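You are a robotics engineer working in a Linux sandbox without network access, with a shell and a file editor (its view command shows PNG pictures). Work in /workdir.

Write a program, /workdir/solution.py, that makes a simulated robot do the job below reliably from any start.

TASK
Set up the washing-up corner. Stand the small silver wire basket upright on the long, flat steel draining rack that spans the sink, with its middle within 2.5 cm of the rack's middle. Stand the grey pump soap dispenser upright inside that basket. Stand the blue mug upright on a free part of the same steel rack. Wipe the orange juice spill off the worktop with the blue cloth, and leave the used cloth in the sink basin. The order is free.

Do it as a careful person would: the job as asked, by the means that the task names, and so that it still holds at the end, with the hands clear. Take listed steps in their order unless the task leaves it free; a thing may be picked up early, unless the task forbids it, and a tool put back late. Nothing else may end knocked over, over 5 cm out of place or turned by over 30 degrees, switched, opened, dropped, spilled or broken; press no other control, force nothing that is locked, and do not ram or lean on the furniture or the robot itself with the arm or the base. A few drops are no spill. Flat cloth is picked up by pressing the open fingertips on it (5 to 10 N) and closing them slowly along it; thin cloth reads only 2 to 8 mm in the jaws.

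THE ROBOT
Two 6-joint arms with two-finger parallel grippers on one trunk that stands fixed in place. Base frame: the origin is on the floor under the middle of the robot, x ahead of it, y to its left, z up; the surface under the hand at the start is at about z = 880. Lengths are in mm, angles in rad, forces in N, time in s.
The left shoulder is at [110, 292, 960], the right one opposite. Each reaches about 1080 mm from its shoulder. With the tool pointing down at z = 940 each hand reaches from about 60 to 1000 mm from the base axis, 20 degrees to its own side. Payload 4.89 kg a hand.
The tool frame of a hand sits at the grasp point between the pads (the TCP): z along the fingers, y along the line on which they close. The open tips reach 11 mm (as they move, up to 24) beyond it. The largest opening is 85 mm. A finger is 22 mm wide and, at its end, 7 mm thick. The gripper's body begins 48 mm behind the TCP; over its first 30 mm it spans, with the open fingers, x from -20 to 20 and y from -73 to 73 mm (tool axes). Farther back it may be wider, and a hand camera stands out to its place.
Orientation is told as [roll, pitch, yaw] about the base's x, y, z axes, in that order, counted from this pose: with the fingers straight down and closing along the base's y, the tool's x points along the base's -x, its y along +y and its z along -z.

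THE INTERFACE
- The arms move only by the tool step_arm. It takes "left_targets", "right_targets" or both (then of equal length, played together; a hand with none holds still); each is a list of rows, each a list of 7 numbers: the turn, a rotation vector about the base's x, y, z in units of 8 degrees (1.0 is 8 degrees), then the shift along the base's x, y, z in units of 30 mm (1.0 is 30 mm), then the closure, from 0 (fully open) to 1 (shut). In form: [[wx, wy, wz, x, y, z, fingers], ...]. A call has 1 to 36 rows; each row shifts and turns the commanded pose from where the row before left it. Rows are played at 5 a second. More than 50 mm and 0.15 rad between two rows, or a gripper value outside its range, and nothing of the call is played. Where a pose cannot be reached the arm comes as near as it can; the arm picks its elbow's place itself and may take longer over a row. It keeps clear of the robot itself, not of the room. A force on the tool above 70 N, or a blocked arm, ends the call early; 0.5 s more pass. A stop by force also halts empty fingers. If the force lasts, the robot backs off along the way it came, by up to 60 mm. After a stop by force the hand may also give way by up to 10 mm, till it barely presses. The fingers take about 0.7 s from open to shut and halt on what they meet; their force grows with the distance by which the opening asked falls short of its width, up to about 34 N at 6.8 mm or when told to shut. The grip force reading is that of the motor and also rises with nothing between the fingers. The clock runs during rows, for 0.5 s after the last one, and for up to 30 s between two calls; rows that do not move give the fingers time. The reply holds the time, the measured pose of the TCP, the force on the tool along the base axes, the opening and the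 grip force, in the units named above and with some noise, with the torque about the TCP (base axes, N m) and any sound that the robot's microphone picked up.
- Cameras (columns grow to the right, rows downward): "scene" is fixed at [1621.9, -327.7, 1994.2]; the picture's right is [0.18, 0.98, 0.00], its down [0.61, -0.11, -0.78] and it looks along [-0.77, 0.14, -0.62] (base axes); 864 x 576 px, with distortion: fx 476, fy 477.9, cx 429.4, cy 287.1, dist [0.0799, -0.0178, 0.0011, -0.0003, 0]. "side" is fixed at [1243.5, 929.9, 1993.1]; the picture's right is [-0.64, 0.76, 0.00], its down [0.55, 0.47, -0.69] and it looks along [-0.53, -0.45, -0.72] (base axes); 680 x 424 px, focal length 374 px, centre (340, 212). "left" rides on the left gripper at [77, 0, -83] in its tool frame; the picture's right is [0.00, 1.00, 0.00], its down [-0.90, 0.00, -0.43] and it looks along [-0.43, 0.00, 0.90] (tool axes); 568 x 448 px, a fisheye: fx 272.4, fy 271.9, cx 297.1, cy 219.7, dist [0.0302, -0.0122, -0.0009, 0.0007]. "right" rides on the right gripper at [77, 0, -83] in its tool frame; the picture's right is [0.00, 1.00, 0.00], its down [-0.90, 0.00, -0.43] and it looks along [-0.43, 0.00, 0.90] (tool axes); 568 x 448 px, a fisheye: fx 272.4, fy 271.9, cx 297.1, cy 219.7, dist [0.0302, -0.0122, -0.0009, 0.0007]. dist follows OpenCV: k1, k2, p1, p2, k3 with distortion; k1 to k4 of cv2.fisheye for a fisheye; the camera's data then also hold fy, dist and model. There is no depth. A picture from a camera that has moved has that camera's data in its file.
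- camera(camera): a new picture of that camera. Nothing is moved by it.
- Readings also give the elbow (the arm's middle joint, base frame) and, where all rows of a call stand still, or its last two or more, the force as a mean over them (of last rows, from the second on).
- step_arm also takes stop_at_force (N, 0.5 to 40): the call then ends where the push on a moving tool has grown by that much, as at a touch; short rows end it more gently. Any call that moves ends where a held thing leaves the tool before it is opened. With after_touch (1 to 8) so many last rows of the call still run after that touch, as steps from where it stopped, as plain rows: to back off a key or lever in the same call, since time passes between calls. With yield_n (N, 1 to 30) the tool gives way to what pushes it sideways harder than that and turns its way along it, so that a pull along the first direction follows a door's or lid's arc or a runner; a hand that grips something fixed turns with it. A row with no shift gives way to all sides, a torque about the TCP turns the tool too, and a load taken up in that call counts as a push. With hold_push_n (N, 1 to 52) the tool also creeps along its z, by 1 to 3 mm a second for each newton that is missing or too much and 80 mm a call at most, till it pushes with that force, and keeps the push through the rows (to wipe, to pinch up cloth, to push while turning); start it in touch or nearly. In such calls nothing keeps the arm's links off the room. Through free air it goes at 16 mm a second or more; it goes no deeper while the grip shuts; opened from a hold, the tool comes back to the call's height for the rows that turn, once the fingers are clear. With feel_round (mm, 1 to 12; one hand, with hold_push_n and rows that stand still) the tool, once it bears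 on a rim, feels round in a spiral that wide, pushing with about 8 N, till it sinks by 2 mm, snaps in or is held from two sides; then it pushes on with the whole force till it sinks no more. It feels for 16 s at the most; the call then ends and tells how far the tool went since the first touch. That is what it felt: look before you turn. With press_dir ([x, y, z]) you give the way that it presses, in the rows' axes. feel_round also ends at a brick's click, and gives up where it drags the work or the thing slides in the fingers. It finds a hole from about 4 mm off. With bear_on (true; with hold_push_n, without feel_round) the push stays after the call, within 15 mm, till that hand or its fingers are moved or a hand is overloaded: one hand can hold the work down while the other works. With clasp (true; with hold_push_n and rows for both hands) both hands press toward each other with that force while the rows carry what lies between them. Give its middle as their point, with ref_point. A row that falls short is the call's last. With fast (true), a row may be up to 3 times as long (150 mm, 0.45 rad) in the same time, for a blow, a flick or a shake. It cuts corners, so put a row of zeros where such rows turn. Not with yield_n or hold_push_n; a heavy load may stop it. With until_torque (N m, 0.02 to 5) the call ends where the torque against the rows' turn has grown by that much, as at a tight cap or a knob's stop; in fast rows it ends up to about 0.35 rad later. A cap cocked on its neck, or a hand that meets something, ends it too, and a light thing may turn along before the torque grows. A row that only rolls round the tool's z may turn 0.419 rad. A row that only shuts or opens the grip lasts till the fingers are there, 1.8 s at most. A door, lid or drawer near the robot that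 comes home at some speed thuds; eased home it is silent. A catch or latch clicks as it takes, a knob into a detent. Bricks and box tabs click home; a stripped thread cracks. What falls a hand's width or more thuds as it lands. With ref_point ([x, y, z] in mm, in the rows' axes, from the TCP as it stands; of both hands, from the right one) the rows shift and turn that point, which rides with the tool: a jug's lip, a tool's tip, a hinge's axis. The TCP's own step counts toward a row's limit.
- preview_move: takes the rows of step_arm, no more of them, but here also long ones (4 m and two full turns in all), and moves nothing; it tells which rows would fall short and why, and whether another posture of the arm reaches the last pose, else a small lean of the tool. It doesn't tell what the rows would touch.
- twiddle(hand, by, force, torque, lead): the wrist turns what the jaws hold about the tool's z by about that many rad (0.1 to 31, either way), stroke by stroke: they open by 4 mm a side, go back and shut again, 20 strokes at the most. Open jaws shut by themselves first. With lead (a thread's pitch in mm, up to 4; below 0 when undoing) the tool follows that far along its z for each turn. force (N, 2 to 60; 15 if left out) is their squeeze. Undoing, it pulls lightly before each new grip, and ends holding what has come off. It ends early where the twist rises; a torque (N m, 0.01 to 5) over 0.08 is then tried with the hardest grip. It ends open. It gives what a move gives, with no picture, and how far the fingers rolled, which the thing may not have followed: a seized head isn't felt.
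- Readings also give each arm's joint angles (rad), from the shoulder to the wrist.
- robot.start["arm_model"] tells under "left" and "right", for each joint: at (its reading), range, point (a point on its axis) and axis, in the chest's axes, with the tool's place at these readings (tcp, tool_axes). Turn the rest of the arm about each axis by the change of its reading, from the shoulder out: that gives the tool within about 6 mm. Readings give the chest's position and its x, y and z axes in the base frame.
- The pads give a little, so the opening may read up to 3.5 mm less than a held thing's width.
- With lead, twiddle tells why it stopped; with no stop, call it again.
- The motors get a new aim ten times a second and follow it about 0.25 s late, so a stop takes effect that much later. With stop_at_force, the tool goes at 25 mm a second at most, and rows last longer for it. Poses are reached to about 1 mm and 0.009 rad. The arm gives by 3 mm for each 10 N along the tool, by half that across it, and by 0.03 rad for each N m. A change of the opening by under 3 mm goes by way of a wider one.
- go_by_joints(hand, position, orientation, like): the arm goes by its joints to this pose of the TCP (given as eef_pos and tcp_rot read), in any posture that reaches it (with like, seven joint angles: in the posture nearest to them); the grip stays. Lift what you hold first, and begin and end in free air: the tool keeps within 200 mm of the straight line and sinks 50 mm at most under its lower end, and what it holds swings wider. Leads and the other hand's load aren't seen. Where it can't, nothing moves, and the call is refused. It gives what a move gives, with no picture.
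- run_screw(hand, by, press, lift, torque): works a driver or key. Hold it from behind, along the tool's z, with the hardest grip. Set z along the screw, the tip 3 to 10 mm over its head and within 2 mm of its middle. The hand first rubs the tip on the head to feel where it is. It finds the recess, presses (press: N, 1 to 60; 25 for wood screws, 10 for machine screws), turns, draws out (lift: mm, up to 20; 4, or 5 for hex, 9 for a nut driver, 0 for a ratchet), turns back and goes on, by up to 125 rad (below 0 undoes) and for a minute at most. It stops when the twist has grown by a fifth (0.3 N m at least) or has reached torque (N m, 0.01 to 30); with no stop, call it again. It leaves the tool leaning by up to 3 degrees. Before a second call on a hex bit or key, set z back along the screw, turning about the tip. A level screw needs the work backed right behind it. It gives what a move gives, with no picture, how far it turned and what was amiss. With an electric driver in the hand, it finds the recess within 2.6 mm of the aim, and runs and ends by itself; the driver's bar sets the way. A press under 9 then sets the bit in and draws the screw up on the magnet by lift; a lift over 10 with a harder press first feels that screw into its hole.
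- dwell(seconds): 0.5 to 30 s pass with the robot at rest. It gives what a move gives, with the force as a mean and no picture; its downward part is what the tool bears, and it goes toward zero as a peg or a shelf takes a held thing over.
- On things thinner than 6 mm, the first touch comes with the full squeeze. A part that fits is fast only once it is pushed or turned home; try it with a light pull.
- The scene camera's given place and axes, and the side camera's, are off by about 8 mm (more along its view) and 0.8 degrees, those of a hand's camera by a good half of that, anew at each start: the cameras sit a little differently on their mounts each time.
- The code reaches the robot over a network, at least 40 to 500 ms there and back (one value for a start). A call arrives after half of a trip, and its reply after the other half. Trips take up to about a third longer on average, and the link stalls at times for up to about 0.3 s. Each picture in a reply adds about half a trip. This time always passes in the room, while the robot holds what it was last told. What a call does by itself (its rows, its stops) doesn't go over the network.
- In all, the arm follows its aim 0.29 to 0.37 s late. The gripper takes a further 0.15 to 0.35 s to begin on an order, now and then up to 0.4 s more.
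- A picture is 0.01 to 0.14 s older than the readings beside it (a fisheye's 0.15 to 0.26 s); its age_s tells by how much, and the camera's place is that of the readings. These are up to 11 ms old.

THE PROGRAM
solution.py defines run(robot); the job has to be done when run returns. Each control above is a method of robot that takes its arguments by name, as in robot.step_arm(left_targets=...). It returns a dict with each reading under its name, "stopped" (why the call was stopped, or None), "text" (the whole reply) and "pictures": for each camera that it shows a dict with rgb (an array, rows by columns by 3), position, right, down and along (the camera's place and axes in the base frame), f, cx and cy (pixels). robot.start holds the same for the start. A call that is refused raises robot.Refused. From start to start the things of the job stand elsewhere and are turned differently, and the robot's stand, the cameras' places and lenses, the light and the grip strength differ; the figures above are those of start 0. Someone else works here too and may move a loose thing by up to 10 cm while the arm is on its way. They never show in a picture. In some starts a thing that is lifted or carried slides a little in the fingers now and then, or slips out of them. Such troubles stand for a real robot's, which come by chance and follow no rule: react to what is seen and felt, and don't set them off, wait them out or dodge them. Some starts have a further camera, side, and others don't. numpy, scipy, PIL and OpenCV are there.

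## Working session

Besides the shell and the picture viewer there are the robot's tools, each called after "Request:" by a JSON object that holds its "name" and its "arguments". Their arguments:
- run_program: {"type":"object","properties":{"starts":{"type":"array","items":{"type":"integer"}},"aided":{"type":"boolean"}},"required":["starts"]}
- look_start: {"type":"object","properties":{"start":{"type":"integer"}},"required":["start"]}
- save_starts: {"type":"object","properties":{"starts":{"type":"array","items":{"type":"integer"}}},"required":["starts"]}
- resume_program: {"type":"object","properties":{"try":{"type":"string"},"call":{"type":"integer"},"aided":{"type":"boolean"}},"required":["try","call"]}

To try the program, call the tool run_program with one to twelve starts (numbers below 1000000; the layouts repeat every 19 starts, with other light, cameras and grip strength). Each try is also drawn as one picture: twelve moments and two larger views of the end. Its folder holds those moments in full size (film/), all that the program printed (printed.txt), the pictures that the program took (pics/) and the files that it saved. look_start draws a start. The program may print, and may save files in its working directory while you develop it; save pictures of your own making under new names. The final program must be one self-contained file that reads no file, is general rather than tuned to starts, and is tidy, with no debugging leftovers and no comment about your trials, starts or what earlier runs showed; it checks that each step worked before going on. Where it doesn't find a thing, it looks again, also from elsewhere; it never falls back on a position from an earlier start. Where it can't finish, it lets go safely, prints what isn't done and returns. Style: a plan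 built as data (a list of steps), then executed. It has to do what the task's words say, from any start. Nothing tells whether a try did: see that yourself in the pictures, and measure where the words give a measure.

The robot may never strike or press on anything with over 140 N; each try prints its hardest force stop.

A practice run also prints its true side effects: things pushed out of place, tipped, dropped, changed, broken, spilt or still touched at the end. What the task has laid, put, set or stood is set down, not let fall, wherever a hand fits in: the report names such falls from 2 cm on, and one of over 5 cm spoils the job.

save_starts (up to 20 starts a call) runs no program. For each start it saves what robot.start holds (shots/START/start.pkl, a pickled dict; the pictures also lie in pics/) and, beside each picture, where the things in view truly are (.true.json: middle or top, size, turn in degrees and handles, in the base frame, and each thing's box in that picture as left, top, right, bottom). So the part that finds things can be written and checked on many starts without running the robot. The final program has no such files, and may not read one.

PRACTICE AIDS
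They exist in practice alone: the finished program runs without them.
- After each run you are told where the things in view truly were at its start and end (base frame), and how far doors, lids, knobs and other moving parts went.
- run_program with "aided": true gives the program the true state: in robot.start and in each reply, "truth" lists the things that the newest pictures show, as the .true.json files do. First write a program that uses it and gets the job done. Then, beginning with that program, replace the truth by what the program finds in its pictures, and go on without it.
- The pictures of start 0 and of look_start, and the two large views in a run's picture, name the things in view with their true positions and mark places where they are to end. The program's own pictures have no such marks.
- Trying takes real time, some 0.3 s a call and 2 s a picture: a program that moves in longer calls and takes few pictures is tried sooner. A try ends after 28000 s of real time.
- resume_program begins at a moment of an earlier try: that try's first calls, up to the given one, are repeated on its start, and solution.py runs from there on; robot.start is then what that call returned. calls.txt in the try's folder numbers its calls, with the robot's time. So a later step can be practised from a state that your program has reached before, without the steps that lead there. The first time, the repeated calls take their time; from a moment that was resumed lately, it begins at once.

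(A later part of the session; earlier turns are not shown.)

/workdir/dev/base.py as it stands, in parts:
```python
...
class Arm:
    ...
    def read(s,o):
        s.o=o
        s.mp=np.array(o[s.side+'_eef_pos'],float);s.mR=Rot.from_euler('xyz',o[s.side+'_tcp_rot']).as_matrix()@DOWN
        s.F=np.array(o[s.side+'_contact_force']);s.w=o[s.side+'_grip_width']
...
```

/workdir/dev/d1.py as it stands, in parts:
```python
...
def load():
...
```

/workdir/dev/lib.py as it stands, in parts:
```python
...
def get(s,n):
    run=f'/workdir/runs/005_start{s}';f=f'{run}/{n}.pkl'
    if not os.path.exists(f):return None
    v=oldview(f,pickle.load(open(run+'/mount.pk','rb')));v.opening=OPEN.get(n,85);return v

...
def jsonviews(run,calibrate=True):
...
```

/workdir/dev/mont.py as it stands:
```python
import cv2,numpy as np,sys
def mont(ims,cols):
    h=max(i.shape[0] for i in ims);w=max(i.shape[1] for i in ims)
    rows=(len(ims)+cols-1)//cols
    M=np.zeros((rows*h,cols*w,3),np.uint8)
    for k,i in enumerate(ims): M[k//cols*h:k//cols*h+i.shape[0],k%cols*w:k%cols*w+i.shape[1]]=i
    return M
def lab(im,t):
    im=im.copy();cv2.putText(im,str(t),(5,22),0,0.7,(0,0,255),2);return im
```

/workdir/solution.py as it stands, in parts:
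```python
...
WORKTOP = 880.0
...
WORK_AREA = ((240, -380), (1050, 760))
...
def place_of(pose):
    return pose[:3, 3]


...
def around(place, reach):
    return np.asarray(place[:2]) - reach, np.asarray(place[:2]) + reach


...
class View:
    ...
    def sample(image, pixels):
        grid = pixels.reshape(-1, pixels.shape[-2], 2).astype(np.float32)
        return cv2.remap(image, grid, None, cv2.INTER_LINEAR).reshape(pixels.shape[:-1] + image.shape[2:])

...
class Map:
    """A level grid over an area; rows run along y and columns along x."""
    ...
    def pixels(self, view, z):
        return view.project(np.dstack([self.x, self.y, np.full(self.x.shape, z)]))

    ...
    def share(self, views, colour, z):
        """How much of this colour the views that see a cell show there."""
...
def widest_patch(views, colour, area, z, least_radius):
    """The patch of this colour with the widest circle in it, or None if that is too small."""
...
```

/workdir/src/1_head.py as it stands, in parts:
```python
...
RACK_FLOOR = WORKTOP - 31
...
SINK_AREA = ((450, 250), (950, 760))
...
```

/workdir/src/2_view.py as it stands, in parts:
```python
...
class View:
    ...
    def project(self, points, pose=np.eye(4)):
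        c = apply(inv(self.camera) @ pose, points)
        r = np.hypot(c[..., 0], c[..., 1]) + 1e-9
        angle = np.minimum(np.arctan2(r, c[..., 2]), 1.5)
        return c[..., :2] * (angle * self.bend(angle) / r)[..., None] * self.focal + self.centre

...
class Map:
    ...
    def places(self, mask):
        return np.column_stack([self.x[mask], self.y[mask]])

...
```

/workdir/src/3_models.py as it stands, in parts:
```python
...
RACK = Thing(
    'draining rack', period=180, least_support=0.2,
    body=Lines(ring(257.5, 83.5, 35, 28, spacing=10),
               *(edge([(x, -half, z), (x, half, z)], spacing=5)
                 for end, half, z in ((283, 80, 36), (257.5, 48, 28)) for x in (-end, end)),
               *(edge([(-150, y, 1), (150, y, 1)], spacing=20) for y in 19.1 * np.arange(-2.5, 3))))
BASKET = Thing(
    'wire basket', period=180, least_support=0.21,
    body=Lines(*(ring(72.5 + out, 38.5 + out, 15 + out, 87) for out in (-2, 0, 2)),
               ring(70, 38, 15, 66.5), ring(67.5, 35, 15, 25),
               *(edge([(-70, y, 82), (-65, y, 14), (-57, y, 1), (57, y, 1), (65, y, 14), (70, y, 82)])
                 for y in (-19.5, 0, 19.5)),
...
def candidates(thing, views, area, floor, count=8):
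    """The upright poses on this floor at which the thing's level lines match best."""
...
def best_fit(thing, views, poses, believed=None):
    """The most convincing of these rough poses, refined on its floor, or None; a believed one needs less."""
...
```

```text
truly, parts that move: soap pump slides from 0 (shut) to 12 (open) mm: -0 at the start, -0 to -0 on the way, -0 at the end; yellow cover release button slides from 0 (shut) to 3 (open) mm: -0 at the start, -0 to -0 on the way, -0 at the end; outer shelf hook slides from 0 (shut) to -15 (open) mm: 0 at the start, 0 to 0 on the way, 0 at the end; yellow spout cover turns from 0 (shut) to 176 (open) degrees: -0 at the start, -0 to -0 on the way, -0 at the end; inner shelf hook slides from 0 (shut) to -40 (open) mm: 0 at the start, 0 to 0 on the way, 0 at the end; bottle holder slides from 0 (shut) to 350 (open) mm: 0.1 at the start, 0.1 to 0.1 on the way, 0.1 at the end; spray bottle trigger turns from 0 (shut) to 20 (open) degrees: -0 at the start, -0 to -0 on the way, -0 at the end; green spout cover turns from 0 (shut) to 176 (open) degrees: 175.9 at the start, 175.9 to 175.9 on the way, 175.9 at the end

start 207: the program ran to its end; ended at 487 s after 219 calls; force stops 0; side effects: none; picture: runs/019_start207/film.png
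truly, at the start (base frame, mm): wire sponge basket top [288.0, 124.0, 884.0], turned -90.0 degrees; wire draining rack top [687.0, 545.0, 849.0], turned -90.0 degrees; soap dispenser middle [370.0, 20.0, 959.0], turned -90.0 degrees; mug middle [772.0, 391.0, 927.0], turned -9.0 degrees; dish cloth middle [449.0, -184.0, 896.0], its own corners [[412.0, -139.0, 881.0], [379.0, -215.0, 881.0], [521.0, -233.0, 881.0], [525.0, -63.0, 892.0]], 29% lying open; sink top [590.0, 880.0, 683.0], turned -90.0 degrees; soap pump middle [366.0, 20.0, 1073.0], slid to -0.0 (shut 0.0, open 12.0); pump collar middle [370.0, 20.0, 973.0], turned -90.0 degrees; sponge middle [510.0, 350.0, 896.0]; bottle brush middle [553.0, 150.0, 912.0], turned -90.0 degrees; side plate middle [690.0, 60.0, 890.0], turned -90.0 degrees; dish brush middle [557.0, -180.0, 900.0], turned -91.0 degrees; scouring pad middle [645.0, 245.0, 885.0], turned -86.0 degrees; spray bottle trigger middle [879.0, 66.0, 1105.0], turned to -0.0 degrees (shut 0.0, open 20.0)
truly, at the end (base frame, mm): wire sponge basket top [722.0, 548.0, 854.0], turned 0.0 degrees; wire draining rack top [687.0, 545.0, 849.0], turned -90.0 degrees; soap dispenser middle [705.0, 550.0, 934.0], turned 0.0 degrees; mug middle [533.0, 536.0, 897.0], turned -40.0 degrees; dish cloth middle [575.0, 831.0, 704.0], its own corners [[510.0, 866.0, 685.0], [524.0, 819.0, 686.0], [607.0, 792.0, 683.0], [607.0, 836.0, 684.0]], 16% lying open; sink top [590.0, 880.0, 683.0], turned -90.0 degrees; soap pump middle [705.0, 546.0, 1048.0], slid to -0.0 (shut 0.0, open 12.0); pump collar middle [705.0, 550.0, 948.0], turned 0.0 degrees; outer shelf hook middle [837.0, 708.0, 1036.0], slid to 0.0 (shut 0.0, open -15.0); inner shelf hook middle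 [837.0, 748.0, 1036.0], slid to 0.0 (shut 0.0, open -40.0); steel flask middle [867.0, 630.0, 1021.0], turned -89.0 degrees; green spout cover middle [830.0, 846.0, 1057.0], turned to 175.9 degrees (shut 0.0, open 176.0); spout seal middle [878.0, 743.0, 1027.0], turned -90.0 degrees; sealing ring middle [885.0, 741.0, 1024.0], turned -90.0 degrees; tap spout middle [774.0, 934.0, 1063.0], turned to 0.0 degrees (shut 0.0, open -50.0); flask lid with green cover middle [889.0, 845.0, 1044.0], turned -91.0 degrees
truly, parts that move: soap pump slides from 0 (shut) to 12 (open) mm: -0 at the start, -0 to -0 on the way, -0 at the end; spray bottle trigger turns from 0 (shut) to 20 (open) degrees: -0 at the start, -0 to -0 on the way, -0 at the end; yellow cover release button slides from 0 (shut) to 3 (open) mm: -0 at the start, -0 to -0 on the way, -0 at the end; yellow spout cover turns from 0 (shut) to 176 (open) degrees: -0 at the start, -0 to -0 on the way, -0 at the end; outer shelf hook slides from 0 (shut) to -15 (open) mm: 0 at the start, 0 to 0 on the way, 0 at the end; bottle holder slides from 0 (shut) to 350 (open) mm: 0.1 at the start, 0.1 to 0.1 on the way, 0.1 at the end; inner shelf hook slides from 0 (shut) to -40 (open) mm: 0 at the start, 0 to 0 on the way, 0 at the end; green spout cover turns from 0 (shut) to 176 (open) degrees: 175.9 at the start, 175.9 to 175.9 on the way, 175.9 at the end

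start 208: the program ran to its end; ended at 450 s after 229 calls; force stops 0; side effects: none; picture: runs/019_start208/film.png
truly, at the start (base frame, mm): wire sponge basket top [440.0, 133.0, 884.0], turned -90.0 degrees; wire draining rack top [787.0, 545.0, 849.0], turned -90.0 degrees; soap dispenser middle [470.0, 20.0, 959.0], turned -90.0 degrees; mug middle [868.0, 266.0, 927.0], turned -84.0 degrees; dish cloth middle [549.0, -184.0, 896.0], its own corners [[512.0, -139.0, 881.0], [479.0, -215.0, 881.0], [621.0, -233.0, 881.0], [625.0, -63.0, 892.0]], 29% lying open; sink top [690.0, 880.0, 683.0], turned -90.0 degrees; soap pump middle [466.0, 20.0, 1073.0], slid to -0.0 (shut 0.0, open 12.0); pump collar middle [470.0, 20.0, 973.0], turned -90.0 degrees; sponge middle [610.0, 350.0, 896.0]; dish brush middle [657.0, -180.0, 900.0], turned -91.0 degrees; bottle brush middle [653.0, 150.0, 912.0], turned -90.0 degrees; scouring pad middle [745.0, 245.0, 885.0], turned -86.0 degrees; side plate middle [790.0, 60.0, 890.0], turned -90.0 degrees
truly, at the end (base frame, mm): wire sponge basket top [818.0, 547.0, 854.0], turned 0.0 degrees; wire draining rack top [787.0, 545.0, 849.0], turned -90.0 degrees; soap dispenser middle [801.0, 547.0, 934.0], turned 0.0 degrees; mug middle [636.0, 535.0, 897.0], turned -44.0 degrees; dish cloth middle [674.0, 821.0, 701.0], its own corners [[622.0, 882.0, 685.0], [628.0, 822.0, 685.0], [715.0, 777.0, 687.0], [716.0, 822.0, 684.0]], 16% lying open; sink top [690.0, 880.0, 683.0], turned -90.0 degrees; soap pump middle [801.0, 543.0, 1048.0], slid to -0.0 (shut 0.0, open 12.0); pump collar middle [801.0, 547.0, 948.0], turned 0.0 degrees; outer shelf hook middle [937.0, 708.0, 1036.0], slid to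 0.0 (shut 0.0, open -15.0); inner shelf hook middle [937.0, 748.0, 1036.0], slid to 0.0 (shut 0.0, open -40.0); steel flask middle [967.0, 630.0, 1021.0], turned -89.0 degrees; green spout cover middle [930.0, 846.0, 1057.0], turned to 175.9 degrees (shut 0.0, open 176.0); spout seal middle [978.0, 743.0, 1027.0], turned -90.0 degrees; sealing ring middle [985.0, 741.0, 1024.0], turned -90.0 degrees; tap spout middle [874.0, 934.0, 1063.0], turned to 0.0 degrees (shut 0.0, open -50.0); flask lid with green cover middle [989.0, 845.0, 1044.0], turned -91.0 degrees
truly, parts that move: soap pump slides from 0 (shut) to 12 (open) mm: -0 at the start, -0 to -0 on the way, -0 at the end; yellow cover release button slides from 0 (shut) to 3 (open) mm: -0 at the start, -0 to -0 on the way, -0 at the end; yellow spout cover turns from 0 (shut) to 176 (open) degrees: -0 at the start, -0 to -0 on the way, -0 at the end; outer shelf hook slides from 0 (shut) to -15 (open) mm: 0 at the start, 0 to 0 on the way, 0 at the end; spray bottle trigger turns from 0 (shut) to 20 (open) degrees: -0 at the start, -0 to -0 on the way, -0 at the end; inner shelf hook slides from 0 (shut) to -40 (open) mm: 0 at the start, 0 to 0 on the way, 0 at the end; green spout cover turns from 0 (shut) to 176 (open) degrees: 175.9 at the start, 175.9 to 175.9 on the way, 175.9 at the end; bottle holder slides from 0 (shut) to 350 (open) mm: 0.1 at the start, 0.1 to 0.1 on the way, 0.1 at the end

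start 209: the program ran to its end; ended at 490 s after 237 calls; force stops 0; side effects: none; picture: runs/019_start209/film.png
truly, at the start (base frame, mm): wire sponge basket top [288.0, 120.0, 884.0], turned -90.0 degrees; wire draining rack top [687.0, 545.0, 849.0], turned -90.0 degrees; soap dispenser middle [370.0, 20.0, 959.0], turned -90.0 degrees; mug middle [768.0, 245.0, 927.0], turned 88.0 degrees; dish cloth middle [449.0, -184.0, 896.0], its own corners [[412.0, -139.0, 881.0], [379.0, -215.0, 881.0], [521.0, -233.0, 881.0], [525.0, -63.0, 892.0]], 29% lying open; sink top [590.0, 880.0, 683.0], turned -90.0 degrees; soap pump middle [366.0, 20.0, 1073.0], slid to -0.0 (shut 0.0, open 12.0); pump collar middle [370.0, 20.0, 973.0], turned -90.0 degrees; bottle brush middle [553.0, 150.0, 912.0], turned -90.0 degrees; sponge middle [510.0, 350.0, 896.0]; side plate middle [690.0, 60.0, 890.0], turned -90.0 degrees; dish brush middle [557.0, -180.0, 900.0], turned -91.0 degrees; scouring pad middle [645.0, 245.0, 885.0], turned -86.0 degrees; spray bottle trigger middle [879.0, 66.0, 1105.0], turned to -0.0 degrees (shut 0.0, open 20.0); yellow cover release button middle [844.0, 237.0, 1078.0], slid to -0.0 (shut 0.0, open 3.0); tumbler middle [692.0, -300.0, 950.0], turned -90.0 degrees
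truly, at the end (base frame, mm): wire sponge basket top [721.0, 548.0, 854.0], turned 0.0 degrees; wire draining rack top [687.0, 545.0, 849.0], turned -90.0 degrees; soap dispenser middle [705.0, 549.0, 934.0], turned 0.0 degrees; mug middle [501.0, 551.0, 897.0], turned 162.0 degrees; dish cloth middle [573.0, 830.0, 703.0], its own corners [[507.0, 873.0, 685.0], [518.0, 822.0, 686.0], [624.0, 781.0, 683.0], [618.0, 833.0, 685.0]], 15% lying open; sink top [590.0, 880.0, 683.0], turned -90.0 degrees; soap pump middle [705.0, 545.0, 1048.0], slid to -0.0 (shut 0.0, open 12.0); pump collar middle [705.0, 549.0, 948.0], turned 0.0 degrees; outer shelf hook middle [837.0, 708.0, 1036.0], slid to 0.0 (shut 0.0, open -15.0); steel flask middle [867.0, 630.0, 1021.0], turned -89.0 degrees; inner shelf hook middle [837.0, 748.0, 1036.0], slid to 0.0 (shut 0.0, open -40.0); green spout cover middle [830.0, 846.0, 1057.0], turned to 175.9 degrees (shut 0.0, open 176.0); spout seal middle [878.0, 743.0, 1027.0], turned -90.0 degrees; sealing ring middle [885.0, 741.0, 1024.0], turned -90.0 degrees; tap spout middle [774.0, 934.0, 1063.0], turned to 0.0 degrees (shut 0.0, open -50.0); flask lid with green cover middle [889.0, 845.0, 1044.0], turned -91.0 degrees
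truly, parts that move: soap pump slides from 0 (shut) to 12 (open) mm: -0 at the start, -0 to -0 on the way, -0 at the end; spray bottle trigger turns from 0 (shut) to 20 (open) degrees: -0 at the start, -0 to -0 on the way, -0 at the end; yellow cover release button slides from 0 (shut) to 3 (open) mm: -0 at the start, -0 to -0 on the way, -0 at the end; yellow spout cover turns from 0 (shut) to 176 (open) degrees: -0 at the start, -0 to -0 on the way, -0 at the end; outer shelf hook slides from 0 (shut) to -15 (open) mm: 0 at the start, 0 to 0 on the way, 0 at the end; bottle holder slides from 0 (shut) to 350 (open) mm: 0.1 at the start, 0.1 to 0.1 on the way, 0.1 at the end; inner shelf hook slides from 0 (shut) to -40 (open) mm: 0 at the start, 0 to 0 on the way, 0 at the end; green spout cover turns from 0 (shut) to 176 (open) degrees: 175.9 at the start, 175.9 to 175.9 on the way, 175.9 at the end
stand the mug on a free part of the rack: the mug is no longer where it was

start 210: the program ran to its end; ended at 379 s after 216 calls; force stops 0; side effects: none; picture: runs/019_start210/film.png
truly, at the start (base frame, mm): wire sponge basket top [325.0, 111.0, 884.0], turned -90.0 degrees; wire draining rack top [687.0, 545.0, 849.0], turned -90.0 degrees; soap dispenser middle [370.0, 20.0, 959.0], turned -90.0 degrees; mug middle [770.0, 302.0, 927.0], turned -90.0 degrees; dish cloth middle [449.0, -184.0, 896.0], its own corners [[412.0, -139.0, 881.0], [379.0, -215.0, 881.0], [521.0, -233.0, 881.0], [525.0, -63.0, 892.0]], 29% lying open; sink top [590.0, 880.0, 683.0], turned -90.0 degrees; soap pump middle [366.0, 20.0, 1073.0], slid to -0.0 (shut 0.0, open 12.0); pump collar middle [370.0, 20.0, 973.0], turned -90.0 degrees; dish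 brush middle [557.0, -180.0, 900.0], turned -91.0 degrees; bottle brush middle [553.0, 150.0, 912.0], turned -90.0 degrees; sponge middle [510.0, 350.0, 896.0]; side plate middle [690.0, 60.0, 890.0], turned -90.0 degrees; scouring pad middle [645.0, 245.0, 885.0], turned -86.0 degrees; tumbler middle [692.0, -300.0, 950.0], turned -90.0 degrees; spray bottle trigger middle [879.0, 66.0, 1105.0], turned to -0.0 degrees (shut 0.0, open 20.0); dish rack middle [775.0, -260.0, 943.0], turned -90.0 degrees
truly, at the end (base frame, mm): wire sponge basket top [721.0, 546.0, 854.0], turned -1.0 degrees; wire draining rack top [687.0, 545.0, 849.0], turned -90.0 degrees; soap dispenser middle [704.0, 546.0, 934.0], turned -2.0 degrees; mug middle [532.0, 532.0, 897.0], turned -45.0 degrees; dish cloth middle [569.0, 828.0, 703.0], its own corners [[500.0, 887.0, 685.0], [518.0, 819.0, 685.0], [614.0, 791.0, 685.0], [619.0, 835.0, 684.0]], 17% lying open; sink top [590.0, 880.0, 683.0], turned -90.0 degrees; soap pump middle [704.0, 542.0, 1048.0], slid to -0.0 (shut 0.0, open 12.0); pump collar middle [704.0, 546.0, 948.0], turned -2.0 degrees; outer shelf hook middle [837.0, 708.0, 1036.0], slid to 0.0 (shut 0.0, open -15.0); steel flask middle [867.0, 630.0, 1021.0], turned -89.0 degrees; inner shelf hook middle [837.0, 748.0, 1036.0], slid to 0.0 (shut 0.0, open -40.0); green spout cover middle [830.0, 846.0, 1057.0], turned to 175.9 degrees (shut 0.0, open 176.0); spout seal middle [878.0, 743.0, 1027.0], turned -90.0 degrees; sealing ring middle [885.0, 741.0, 1024.0], turned -90.0 degrees; tap spout middle [774.0, 934.0, 1063.0], turned to 0.0 degrees (shut 0.0, open -50.0); flask lid with green cover middle [889.0, 845.0, 1044.0], turned -91.0 degrees
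truly, parts that move: soap pump slides from 0 (shut) to 12 (open) mm: -0 at the start, -0 to -0 on the way, -0 at the end; spray bottle trigger turns from 0 (shut) to 20 (open) degrees: -0 at the start, -0 to -0 on the way, -0 at the end; yellow cover release button slides from 0 (shut) to 3 (open) mm: -0 at the start, -0 to -0 on the way, -0 at the end; yellow spout cover turns from 0 (shut) to 176 (open) degrees: -0 at the start, -0 to -0 on the way, -0 at the end; outer shelf hook slides from 0 (shut) to -15 (open) mm: 0 at the start, 0 to 0 on the way, 0 at the end; bottle holder slides from 0 (shut) to 350 (open) mm: 0.1 at the start, 0.1 to 0.1 on the way, 0.1 at the end; inner shelf hook slides from 0 (shut) to -40 (open) mm: 0 at the start, 0 to 0 on the way, 0 at the end; green spout cover turns from 0 (shut) to 176 (open) degrees: 175.9 at the start, 175.9 to 175.9 on the way, 175.9 at the end

start 211: the program ran to its end; ended at 414 s after 215 calls; force stops 0; side effects: none; picture: runs/019_start211/film.png
truly, at the start (base frame, mm): wire sponge basket top [355.0, 125.0, 884.0], turned -90.0 degrees; wire draining rack top [686.0, 545.0, 849.0], turned -90.0 degrees; soap dispenser middle [370.0, 20.0, 959.0], turned -90.0 degrees; mug middle [774.0, 389.0, 927.0], turned -167.0 degrees; dish cloth middle [449.0, -184.0, 896.0], its own corners [[412.0, -139.0, 881.0], [379.0, -215.0, 881.0], [521.0, -233.0, 881.0], [525.0, -63.0, 892.0]], 29% lying open; sink top [590.0, 880.0, 683.0], turned -90.0 degrees; soap pump middle [366.0, 20.0, 1073.0], slid to -0.0 (shut 0.0, open 12.0); pump collar middle [370.0, 20.0, 973.0], turned -90.0 degrees; dish brush middle [557.0, -180.0, 900.0], turned -91.0 degrees; bottle brush middle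 [553.0, 150.0, 912.0], turned -90.0 degrees; sponge middle [510.0, 350.0, 896.0]; side plate middle [690.0, 60.0, 890.0], turned -90.0 degrees; steel flask middle [867.0, 630.0, 1021.0], turned -89.0 degrees; outer shelf hook middle [836.0, 708.0, 1036.0], slid to 0.0 (shut 0.0, open -15.0); tumbler middle [692.0, -300.0, 950.0], turned -90.0 degrees; inner shelf hook middle [836.0, 748.0, 1036.0], slid to 0.0 (shut 0.0, open -40.0)
truly, at the end (base frame, mm): wire sponge basket top [720.0, 550.0, 854.0], turned 0.0 degrees; wire draining rack top [687.0, 545.0, 849.0], turned -90.0 degrees; soap dispenser middle [703.0, 552.0, 934.0], turned 0.0 degrees; mug middle [500.0, 544.0, 897.0], turned -180.0 degrees; dish cloth middle [575.0, 826.0, 703.0], its own corners [[502.0, 861.0, 685.0], [528.0, 812.0, 685.0], [617.0, 799.0, 688.0], [617.0, 831.0, 684.0]], 16% lying open; sink top [590.0, 880.0, 683.0], turned -90.0 degrees; soap pump middle [703.0, 548.0, 1048.0], slid to -0.0 (shut 0.0, open 12.0); pump collar middle [703.0, 552.0, 948.0], turned 0.0 degrees; outer shelf hook middle [836.0, 708.0, 1036.0], slid to 0.0 (shut 0.0, open -15.0); inner shelf hook middle [836.0, 748.0, 1036.0], slid to 0.0 (shut 0.0, open -40.0); steel flask middle [867.0, 630.0, 1021.0], turned -89.0 degrees; green spout cover middle [830.0, 847.0, 1057.0], turned to 175.9 degrees (shut 0.0, open 176.0); spout seal middle [878.0, 743.0, 1027.0], turned -90.0 degrees; sealing ring middle [884.0, 741.0, 1024.0], turned -90.0 degrees; tap spout middle [773.0, 934.0, 1063.0], turned to 0.0 degrees (shut 0.0, open -50.0); flask lid with green cover middle [889.0, 846.0, 1044.0], turned -91.0 degrees
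truly, parts that move: soap pump slides from 0 (shut) to 12 (open) mm: -0 at the start, -0 to -0 on the way, -0 at the end; outer shelf hook slides from 0 (shut) to -15 (open) mm: 0 at the start, 0 to 0 on the way, 0 at the end; inner shelf hook slides from 0 (shut) to -40 (open) mm: 0 at the start, 0 to 0 on the way, 0 at the end; green spout cover turns from 0 (shut) to 176 (open) degrees: 175.9 at the start, 175.9 to 175.9 on the way, 175.9 at the end; bottle holder slides from 0 (shut) to 350 (open) mm: 0.1 at the start, 0.1 to 0.1 on the way, 0.1 at the end; yellow cover release button slides from 0 (shut) to 3 (open) mm: -0 at the start, -0 to -0 on the way, -0 at the end; yellow spout cover turns from 0 (shut) to 176 (open) degrees: -0 at the start, -0 to -0 on the way, -0 at the end; spray bottle trigger turns from 0 (shut) to 20 (open) degrees: -0 at the start, -0 to -0 on the way, -0 at the end
```

```bash
cd /workdir; ls runs/019_start200 runs/019_start200/film; ls runs/019_start200/pics | tail -20; cat dev/lib.py; python3 - <<'E'
import json,glob
for f in sorted(glob.glob('shots/0/pics/*.true.json'))[:4]:
    d=json.load(open(f))
    items = d if isinstance(d,list) else d.get('things',d)
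    for it in (items if isinstance(items,list) else items.items()):
        s=json.dumps(it)
        if 'basket' in s or 'draining' in s: print(f,s)
E
```

```text
runs/019_start200:
calls.txt
film
film.png
pics
printed.txt
solution.py

runs/019_start200/film:
00_0s.png
01_24s.png
02_60s.png
03_87s.png
04_111s.png
05_141s.png
06_168s.png
07_214s.png
08_255s.png
09_317s.png
10_378s.png
11_468s.png
201_left.json
201_left.png
206_left.json
206_left.png
208_left.json
208_left.png
214_left.json
214_left.png
216_left.json
216_left.png
234_left.json
234_left.png
236_left.json
236_left.png
246_left.json
246_left.png
250_left.json
250_left.png
254_left.json
254_left.png
import sys,pickle,glob,os,time
sys.path.insert(0,'/workdir/dev')
from mont import mont,lab
exec(''.join(open(f).read() for f in sorted(glob.glob('/workdir/src/*.py'))))
np.set_printoptions(precision=1,suppress=True,linewidth=180)
def oldview(f,mount=None):
    d=pickle.load(open(f,'rb'));H=np.eye(4);H[:3,:3]=d['R'];H[:3,3]=d['p'];p=d['pic']
    if mount is None:
        C=np.eye(4);C[:3,:3]=np.array([p['right'],p['down'],p['along']]).T;C[:3,3]=p['position']
        C[:3,:3]=Rotation.from_matrix(C[:3,:3]).as_matrix();mount=inv(H)@C
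    v=View(p,H,85.,mount);v.truth={t['name']:t for t in d['truth'] or []};return v
def survey(run):
    v0=oldview(run+'/v0.pkl');return [oldview(f'{run}/v{k}.pkl',v0.mount) for k in range(6)]
def startview(s,side='left'):
    d=pickle.load(open(f'/workdir/shots/{s}/start.pkl','rb'));p=d['pictures'][side]
    H=np.eye(4);H[:3,:3]=Rotation.from_euler('xyz',d[side+'_tcp_rot']).as_matrix()@FINGERS_DOWN[:3,:3];H[:3,3]=d[side+'_eef_pos']
    C=np.eye(4);C[:3,:3]=np.array([p['right'],p['down'],p['along']]).T;C[:3,3]=p['position'];C[:3,:3]=Rotation.from_matrix(C[:3,:3]).as_matrix()
    return View(p,H,d[side+'_grip_width'],inv(H)@C)
def draw(v,model,pose,im=None,k=2,col=(0,0,255)):
    if im is None: im=cv2.resize(v.rgb[...,::-1],None,fx=k,fy=k,interpolation=cv2.INTER_CUBIC)
    P,S=getattr(model,'body',model).seen_from(apply(inv(pose),place_of(v.camera)))
    for q in v.project(P,pose): cv2.circle(im,tuple(np.round(((q+.5)*k-.5)*8).astype(int).tolist()),8,col,-1,cv2.LINE_AA,3)
    return im
def crop(v,im,model,pose,k,size):
    c=(v.project(model.points,pose).mean(0)*k).astype(int)
    return cv2.getRectSubPix(im,size,(float(c[0]),float(c[1])))
def showpose(p): return f'{place_of(p)} yaw {yaw_of(p):.1f} tilt {tilt_of(p):.1f}'
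AREA=((250,-350),(1000,700))
def truepose(T,model):
    if model is RACK:
        t=T.get('wire draining rack');return None if t is None else shift(*t['top'])@turn('z',t['yaw']+90)
    if model is BASKET:
        t=T.get('wire sponge basket');return None if t is None else shift(*t['top'])@turn('z',t['yaw'])@shift(-35,0,-4)
    if model is DISPENSER:
        t=T.get('soap dispenser');return None if t is None else shift(*t['centre'])@turn('z',t['yaw']-90)@shift(0,0,-79)
    t=T.get('mug');return None if t is None else shift(*t['centre'])@turn('z',t['yaw'])@shift(-19,0,-47)
def calsurvey(run):
    V=survey(run);m=mount_by_fingers(V[0])
    for v in V:v.mount=m
    m2=mount_by_corners(V)
    V=[oldview(f'{run}/v{k}.pkl',m2) for k in range(6)]
    return V
OPEN=dict(b0=38,b1=38,b2=5.6,b3=5.6,b4=5.6,d2=60,d3=58,d4=58,d5=58,m3=78,m4=78,m5=78)
def get(s,n):
    run=f'/workdir/runs/005_start{s}';f=f'{run}/{n}.pkl'
    if not os.path.exists(f):return None
    v=oldview(f,pickle.load(open(run+'/mount.pk','rb')));v.opening=OPEN.get(n,85);return v

def err(M,p,p0):
    if p is None:return 'None'
    return f"{place_of(p)-place_of(p0)} {(yaw_of(p)-yaw_of(p0)+180)%360-180:.0f}".replace('  ',' ')
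def runviews(run):
    run=(glob.glob(f'/workdir/runs/{run}') or glob.glob(f'/workdir/runs/{run}*'))[0]
    D=pickle.load(open(run+'/views.pkl','rb'));F=sorted(glob.glob(run+'/pics/*_left.png'),key=lambda f:int(os.path.basename(f).split('_')[0]))[-len(D):]
    V=[]
    for i,(d,f) in enumerate(zip(D,F)):
        p=dict(d['pic']);p['rgb']=cv2.imread(f)[...,::-1]
        v=View(p,d['hand'],d['opening'],D[-1]['mount']);v.truth=d['truth'];v.call=d['call'];v.file=f;V.append(v)
    return V
import json
def jsonviews(run,calibrate=True):
    run=f'/workdir/runs/{run}';F=sorted(glob.glob(run+'/pics/*_left.png'));P=[]
    for f in F:
        p=json.load(open(f[:-3]+'json'));p['rgb']=cv2.imread(f)[...,::-1]
        C=shift(*p['position']);C[:3,:3]=Rotation.from_matrix(np.transpose([p[k] for k in ('right','down','along')])).as_matrix();P.append((p,C,f))
    H0=shift(*place_of(P[0][1]))@FINGERS_DOWN@shift(-77,0,83);m=inv(H0)@P[0][1]
    V=[]
    for p,C,f in P[1:]:
        v=View(p,C@inv(m),85.,m);v.file=f;V.append(v)
    if calibrate:
        m=mount_by_fingers(V[0])
        for v in V: v.mount=m
        m=mount_by_corners(V[:6]);W=[]
        for v in V:
            w=View(v.picture,v.hand,85.,m);w.file=v.file;W.append(w)
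        V=W
    return V
shots/0/pics/000_left.true.json {"name": "wire sponge basket", "top": [288.0, 120.0, 884.0], "size": [60.0, 66.0], "yaw": -90.0, "box": [2, -8, 156, 128]}
shots/0/pics/000_left.true.json {"name": "wire draining rack", "top": [687.0, 545.0, 849.0], "size": [140.0, 480.0], "yaw": -90.0, "box": [311, 123, 443, 389]}
shots/0/pics/000_right.true.json {"name": "wire sponge basket", "top": [288.0, 120.0, 884.0], "size": [60.0, 66.0], "yaw": -90.0, "box": [386, -36, 556, 98]}
shots/0/pics/000_right.true.json {"name": "wire draining rack", "top": [687.0, 545.0, 849.0], "size": [140.0, 480.0], "yaw": -90.0, "box": [485, 120, 607, 358]}
shots/0/pics/000_scene.true.json {"name": "wire sponge basket", "top": [288.0, 120.0, 884.0], "size": [60.0, 66.0], "yaw": -90.0, "box": [466, 260, 509, 293]}
shots/0/pics/000_scene.true.json {"name": "wire draining rack", "top": [687.0, 545.0, 849.0], "size": [140.0, 480.0], "yaw": -90.0, "box": [577, 289, 687, 382]}
shots/0/pics/000_side.true.json {"name": "wire sponge basket", "top": [288.0, 120.0, 884.0], "size": [60.0, 66.0], "yaw": -90.0, "box": [330, 162, 365, 196]}
shots/0/pics/000_side.true.json {"name": "wire draining rack", "top": [687.0, 545.0, 849.0], "size": [140.0, 480.0], "yaw": -90.0, "box": [303, 236, 426, 358]}
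```

View /workdir/runs/019_start200/film.png

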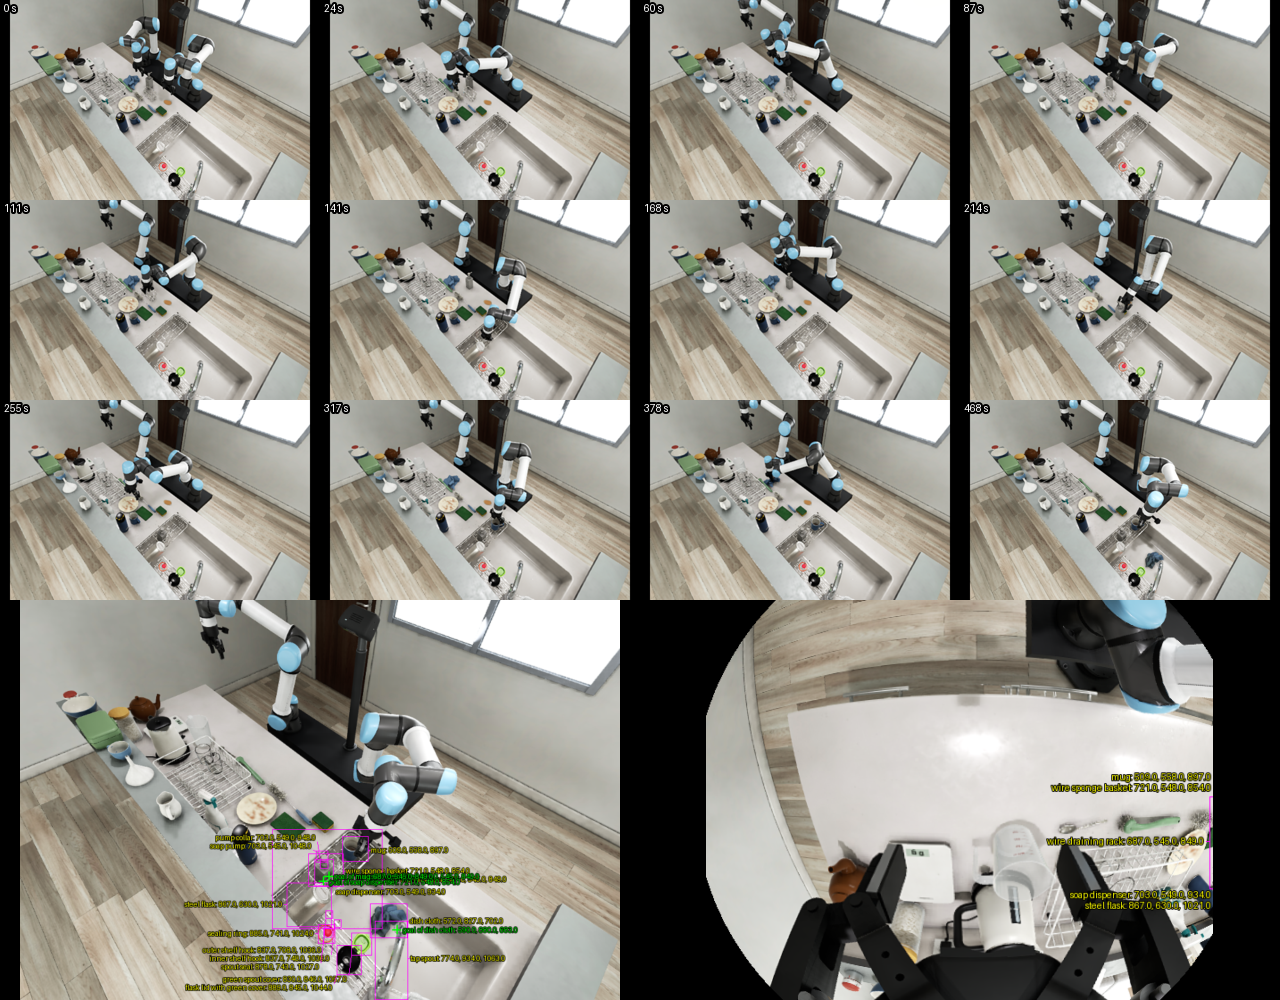

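```bash
cd /workdir; cat > dev/chk019.py <<'E'
import sys
sys.argv=sys.argv[:1]+sys.argv[1:]
exec(open('/workdir/dev/lib.py').read())
batch=sys.argv[1];starts=sys.argv[2:]
tiles=[]
for s in starts:
    V=jsonviews(f'{batch}_start{s}')
    sp=widest_patch(V[:6],'orange',WORK_AREA,WORKTOP,15)
    g=Map(around(sp.middle,130),1.2)
    def best(vs):
        return max(vs,key=lambda v:v.sample(v.clear,g.pixels(v,WORKTOP)).mean()/ (1+np.linalg.norm(place_of(v.camera)-sp.middle)/3000))
    before=best(V[:6])
    cands=V[-5:-3]
    row=[before]+[V[-4]]
    ims=[v.sample(v.rgb,g.pixels(v,WORKTOP))[...,::-1] for v in row]
    t=np.hstack(ims).copy();cv2.putText(t,f'{s}',(3,14),0,0.5,(0,0,255),1);tiles.append(t)
    print(s,'spill at',sp.middle,'area',len(sp.cells)*9,'orange after',(g.share([V[-4]],'orange',WORKTOP)>0.5).sum()*1.44,os.path.basename(V[-4].file))
while len(tiles)%3: tiles.append(np.zeros_like(tiles[0]))
h,w=min(t.shape[0] for t in tiles),min(t.shape[1] for t in tiles)
tiles=[cv2.copyMakeBorder(t[:h,:w],2,2,4,4,cv2.BORDER_CONSTANT) for t in tiles]
cv2.imwrite(f'/workdir/dev/spill_{batch}.png',np.vstack([np.hstack(tiles[i:i+3]) for i in range(0,len(tiles),3)]))
E
python3 dev/chk019.py 019 200 201 202 203 204 205 206 207 208 209 210 211; for s in 200 201 202 203 204 205 206 207 208 209 210 211; do echo "$s: $(cat runs/019_start$s/printed.txt | tr '\n' ';')"; done; cmp solution.py runs/019_start200/solution.py && echo same
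```

```text
200 spill at [378. 316. 880.] area 3618 orange after 525.6 236_left.png
201 spill at [375. 319. 880.] area 3726 orange after 643.68 252_left.png
202 spill at [378. 316. 880.] area 3699 orange after 738.72 228_left.png
203 spill at [378. 313. 880.] area 3690 orange after 761.76 237_left.png
204 spill at [378. 265. 880.] area 3627 orange after 744.48 243_left.png
205 spill at [381. 313. 880.] area 3582 orange after 292.32 244_left.png
206 spill at [381. 313. 880.] area 3690 orange after 597.6 238_left.png
207 spill at [378. 313. 880.] area 3519 orange after 257.76 239_left.png
208 spill at [480. 316. 880.] area 3708 orange after 442.08 248_left.png
209 spill at [378. 313. 880.] area 3753 orange after 614.88 257_left.png
210 spill at [378. 313. 880.] area 3762 orange after 756.0 232_left.png
211 spill at [381. 313. 880.] area 3762 orange after 573.12 232_left.png
200: 
201: stand the mug on a free part of the rack: the mug is no longer where it was;
202: 
203: 
204: 
205: 
206: 
207: 
208: 
209: stand the mug on a free part of the rack: the mug is no longer where it was;
210: 
211: 
same
```

View /workdir/dev/spill_019.png

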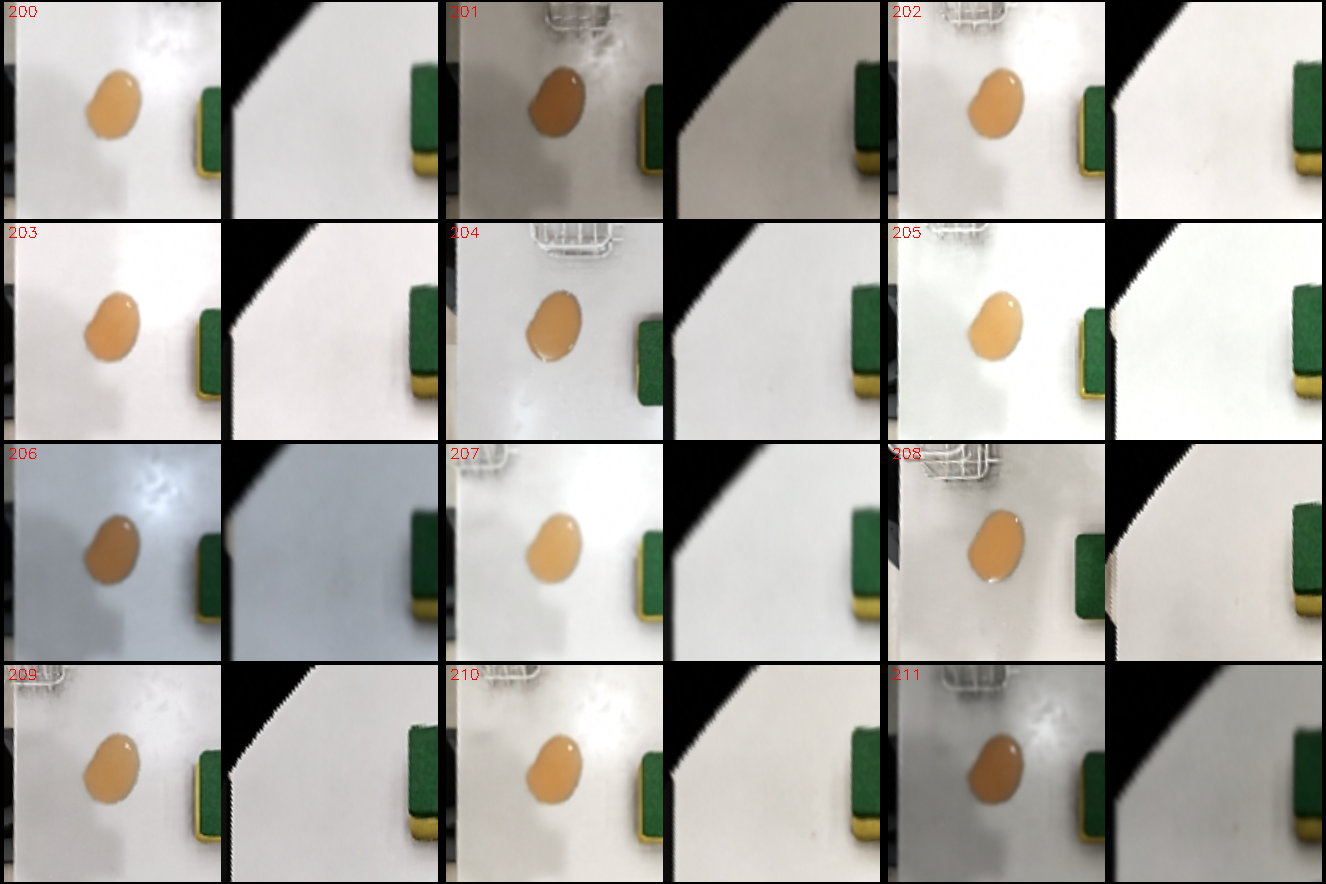

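```bash
cd /workdir; cat > dev/chk019b.py <<'E'
import sys
exec(open('/workdir/dev/lib.py').read())
batch=sys.argv[1];starts=sys.argv[2:]
tiles=[]
for s in starts:
    V=jsonviews(f'{batch}_start{s}')
    sp=widest_patch(V[:6],'orange',WORK_AREA,WORKTOP,15)
    g=Map(around(sp.middle,130),1.2)
    cells=g.places(g.share([V[-4]],'orange',WORKTOP)>0.5)-sp.middle[:2]
    last=V[-2:]
    r=best_fit(RACK,last,candidates(RACK,last,SINK_AREA,RACK_FLOOR))
    b=best_fit(BASKET,last,candidates(BASKET,last,around(place_of(r),110),RACK_FLOOR))
    print(s,'orange cells from spill: x',cells[:,0].min().round(),cells[:,0].max().round(),'| basket middle - rack middle',None if b is None else (place_of(b)-place_of(r))[:2])
    v=last[1]
    im=cv2.resize(v.rgb[...,::-1],None,fx=1.6,fy=1.6,interpolation=cv2.INTER_CUBIC)
    c=v.project(place_of(r)+(-50,0,70))*1.6
    t=cv2.getRectSubPix(im,(420,300),(float(c[0]),float(c[1])));cv2.putText(t,f'{s}',(3,14),0,0.5,(0,0,255),1);tiles.append(t)
while len(tiles)%3: tiles.append(np.zeros_like(tiles[0]))
cv2.imwrite(f'/workdir/dev/end_{batch}.png',np.vstack([np.hstack(tiles[i:i+3]) for i in range(0,len(tiles),3)]))
E
python3 dev/chk019b.py 019 200 201 202 203 204 205 206 207 208 209 210 211
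```

```text
200 orange cells from spill: x 98.0 129.0 | basket middle - rack middle [-0.8  0.9]
201 orange cells from spill: x 100.0 129.0 | basket middle - rack middle [-1.6  0.5]
202 orange cells from spill: x 96.0 129.0 | basket middle - rack middle [-0.6  1.3]
203 orange cells from spill: x 97.0 129.0 | basket middle - rack middle [-2.4  2.7]
204 orange cells from spill: x 97.0 129.0 | basket middle - rack middle [-1.6  1.5]
205 orange cells from spill: x 97.0 129.0 | basket middle - rack middle [-1.2  2. ]
206 orange cells from spill: x 98.0 129.0 | basket middle - rack middle [-1.5  2.3]
207 orange cells from spill: x 98.0 129.0 | basket middle - rack middle [0.8 1.9]
208 orange cells from spill: x 96.0 129.0 | basket middle - rack middle [-5.5  1.4]
209 orange cells from spill: x 94.0 129.0 | basket middle - rack middle [0.5 1.8]
210 orange cells from spill: x 96.0 129.0 | basket middle - rack middle [-0.4  0.7]
211 orange cells from spill: x 97.0 129.0 | basket middle - rack middle [-1.6  2.5]
```

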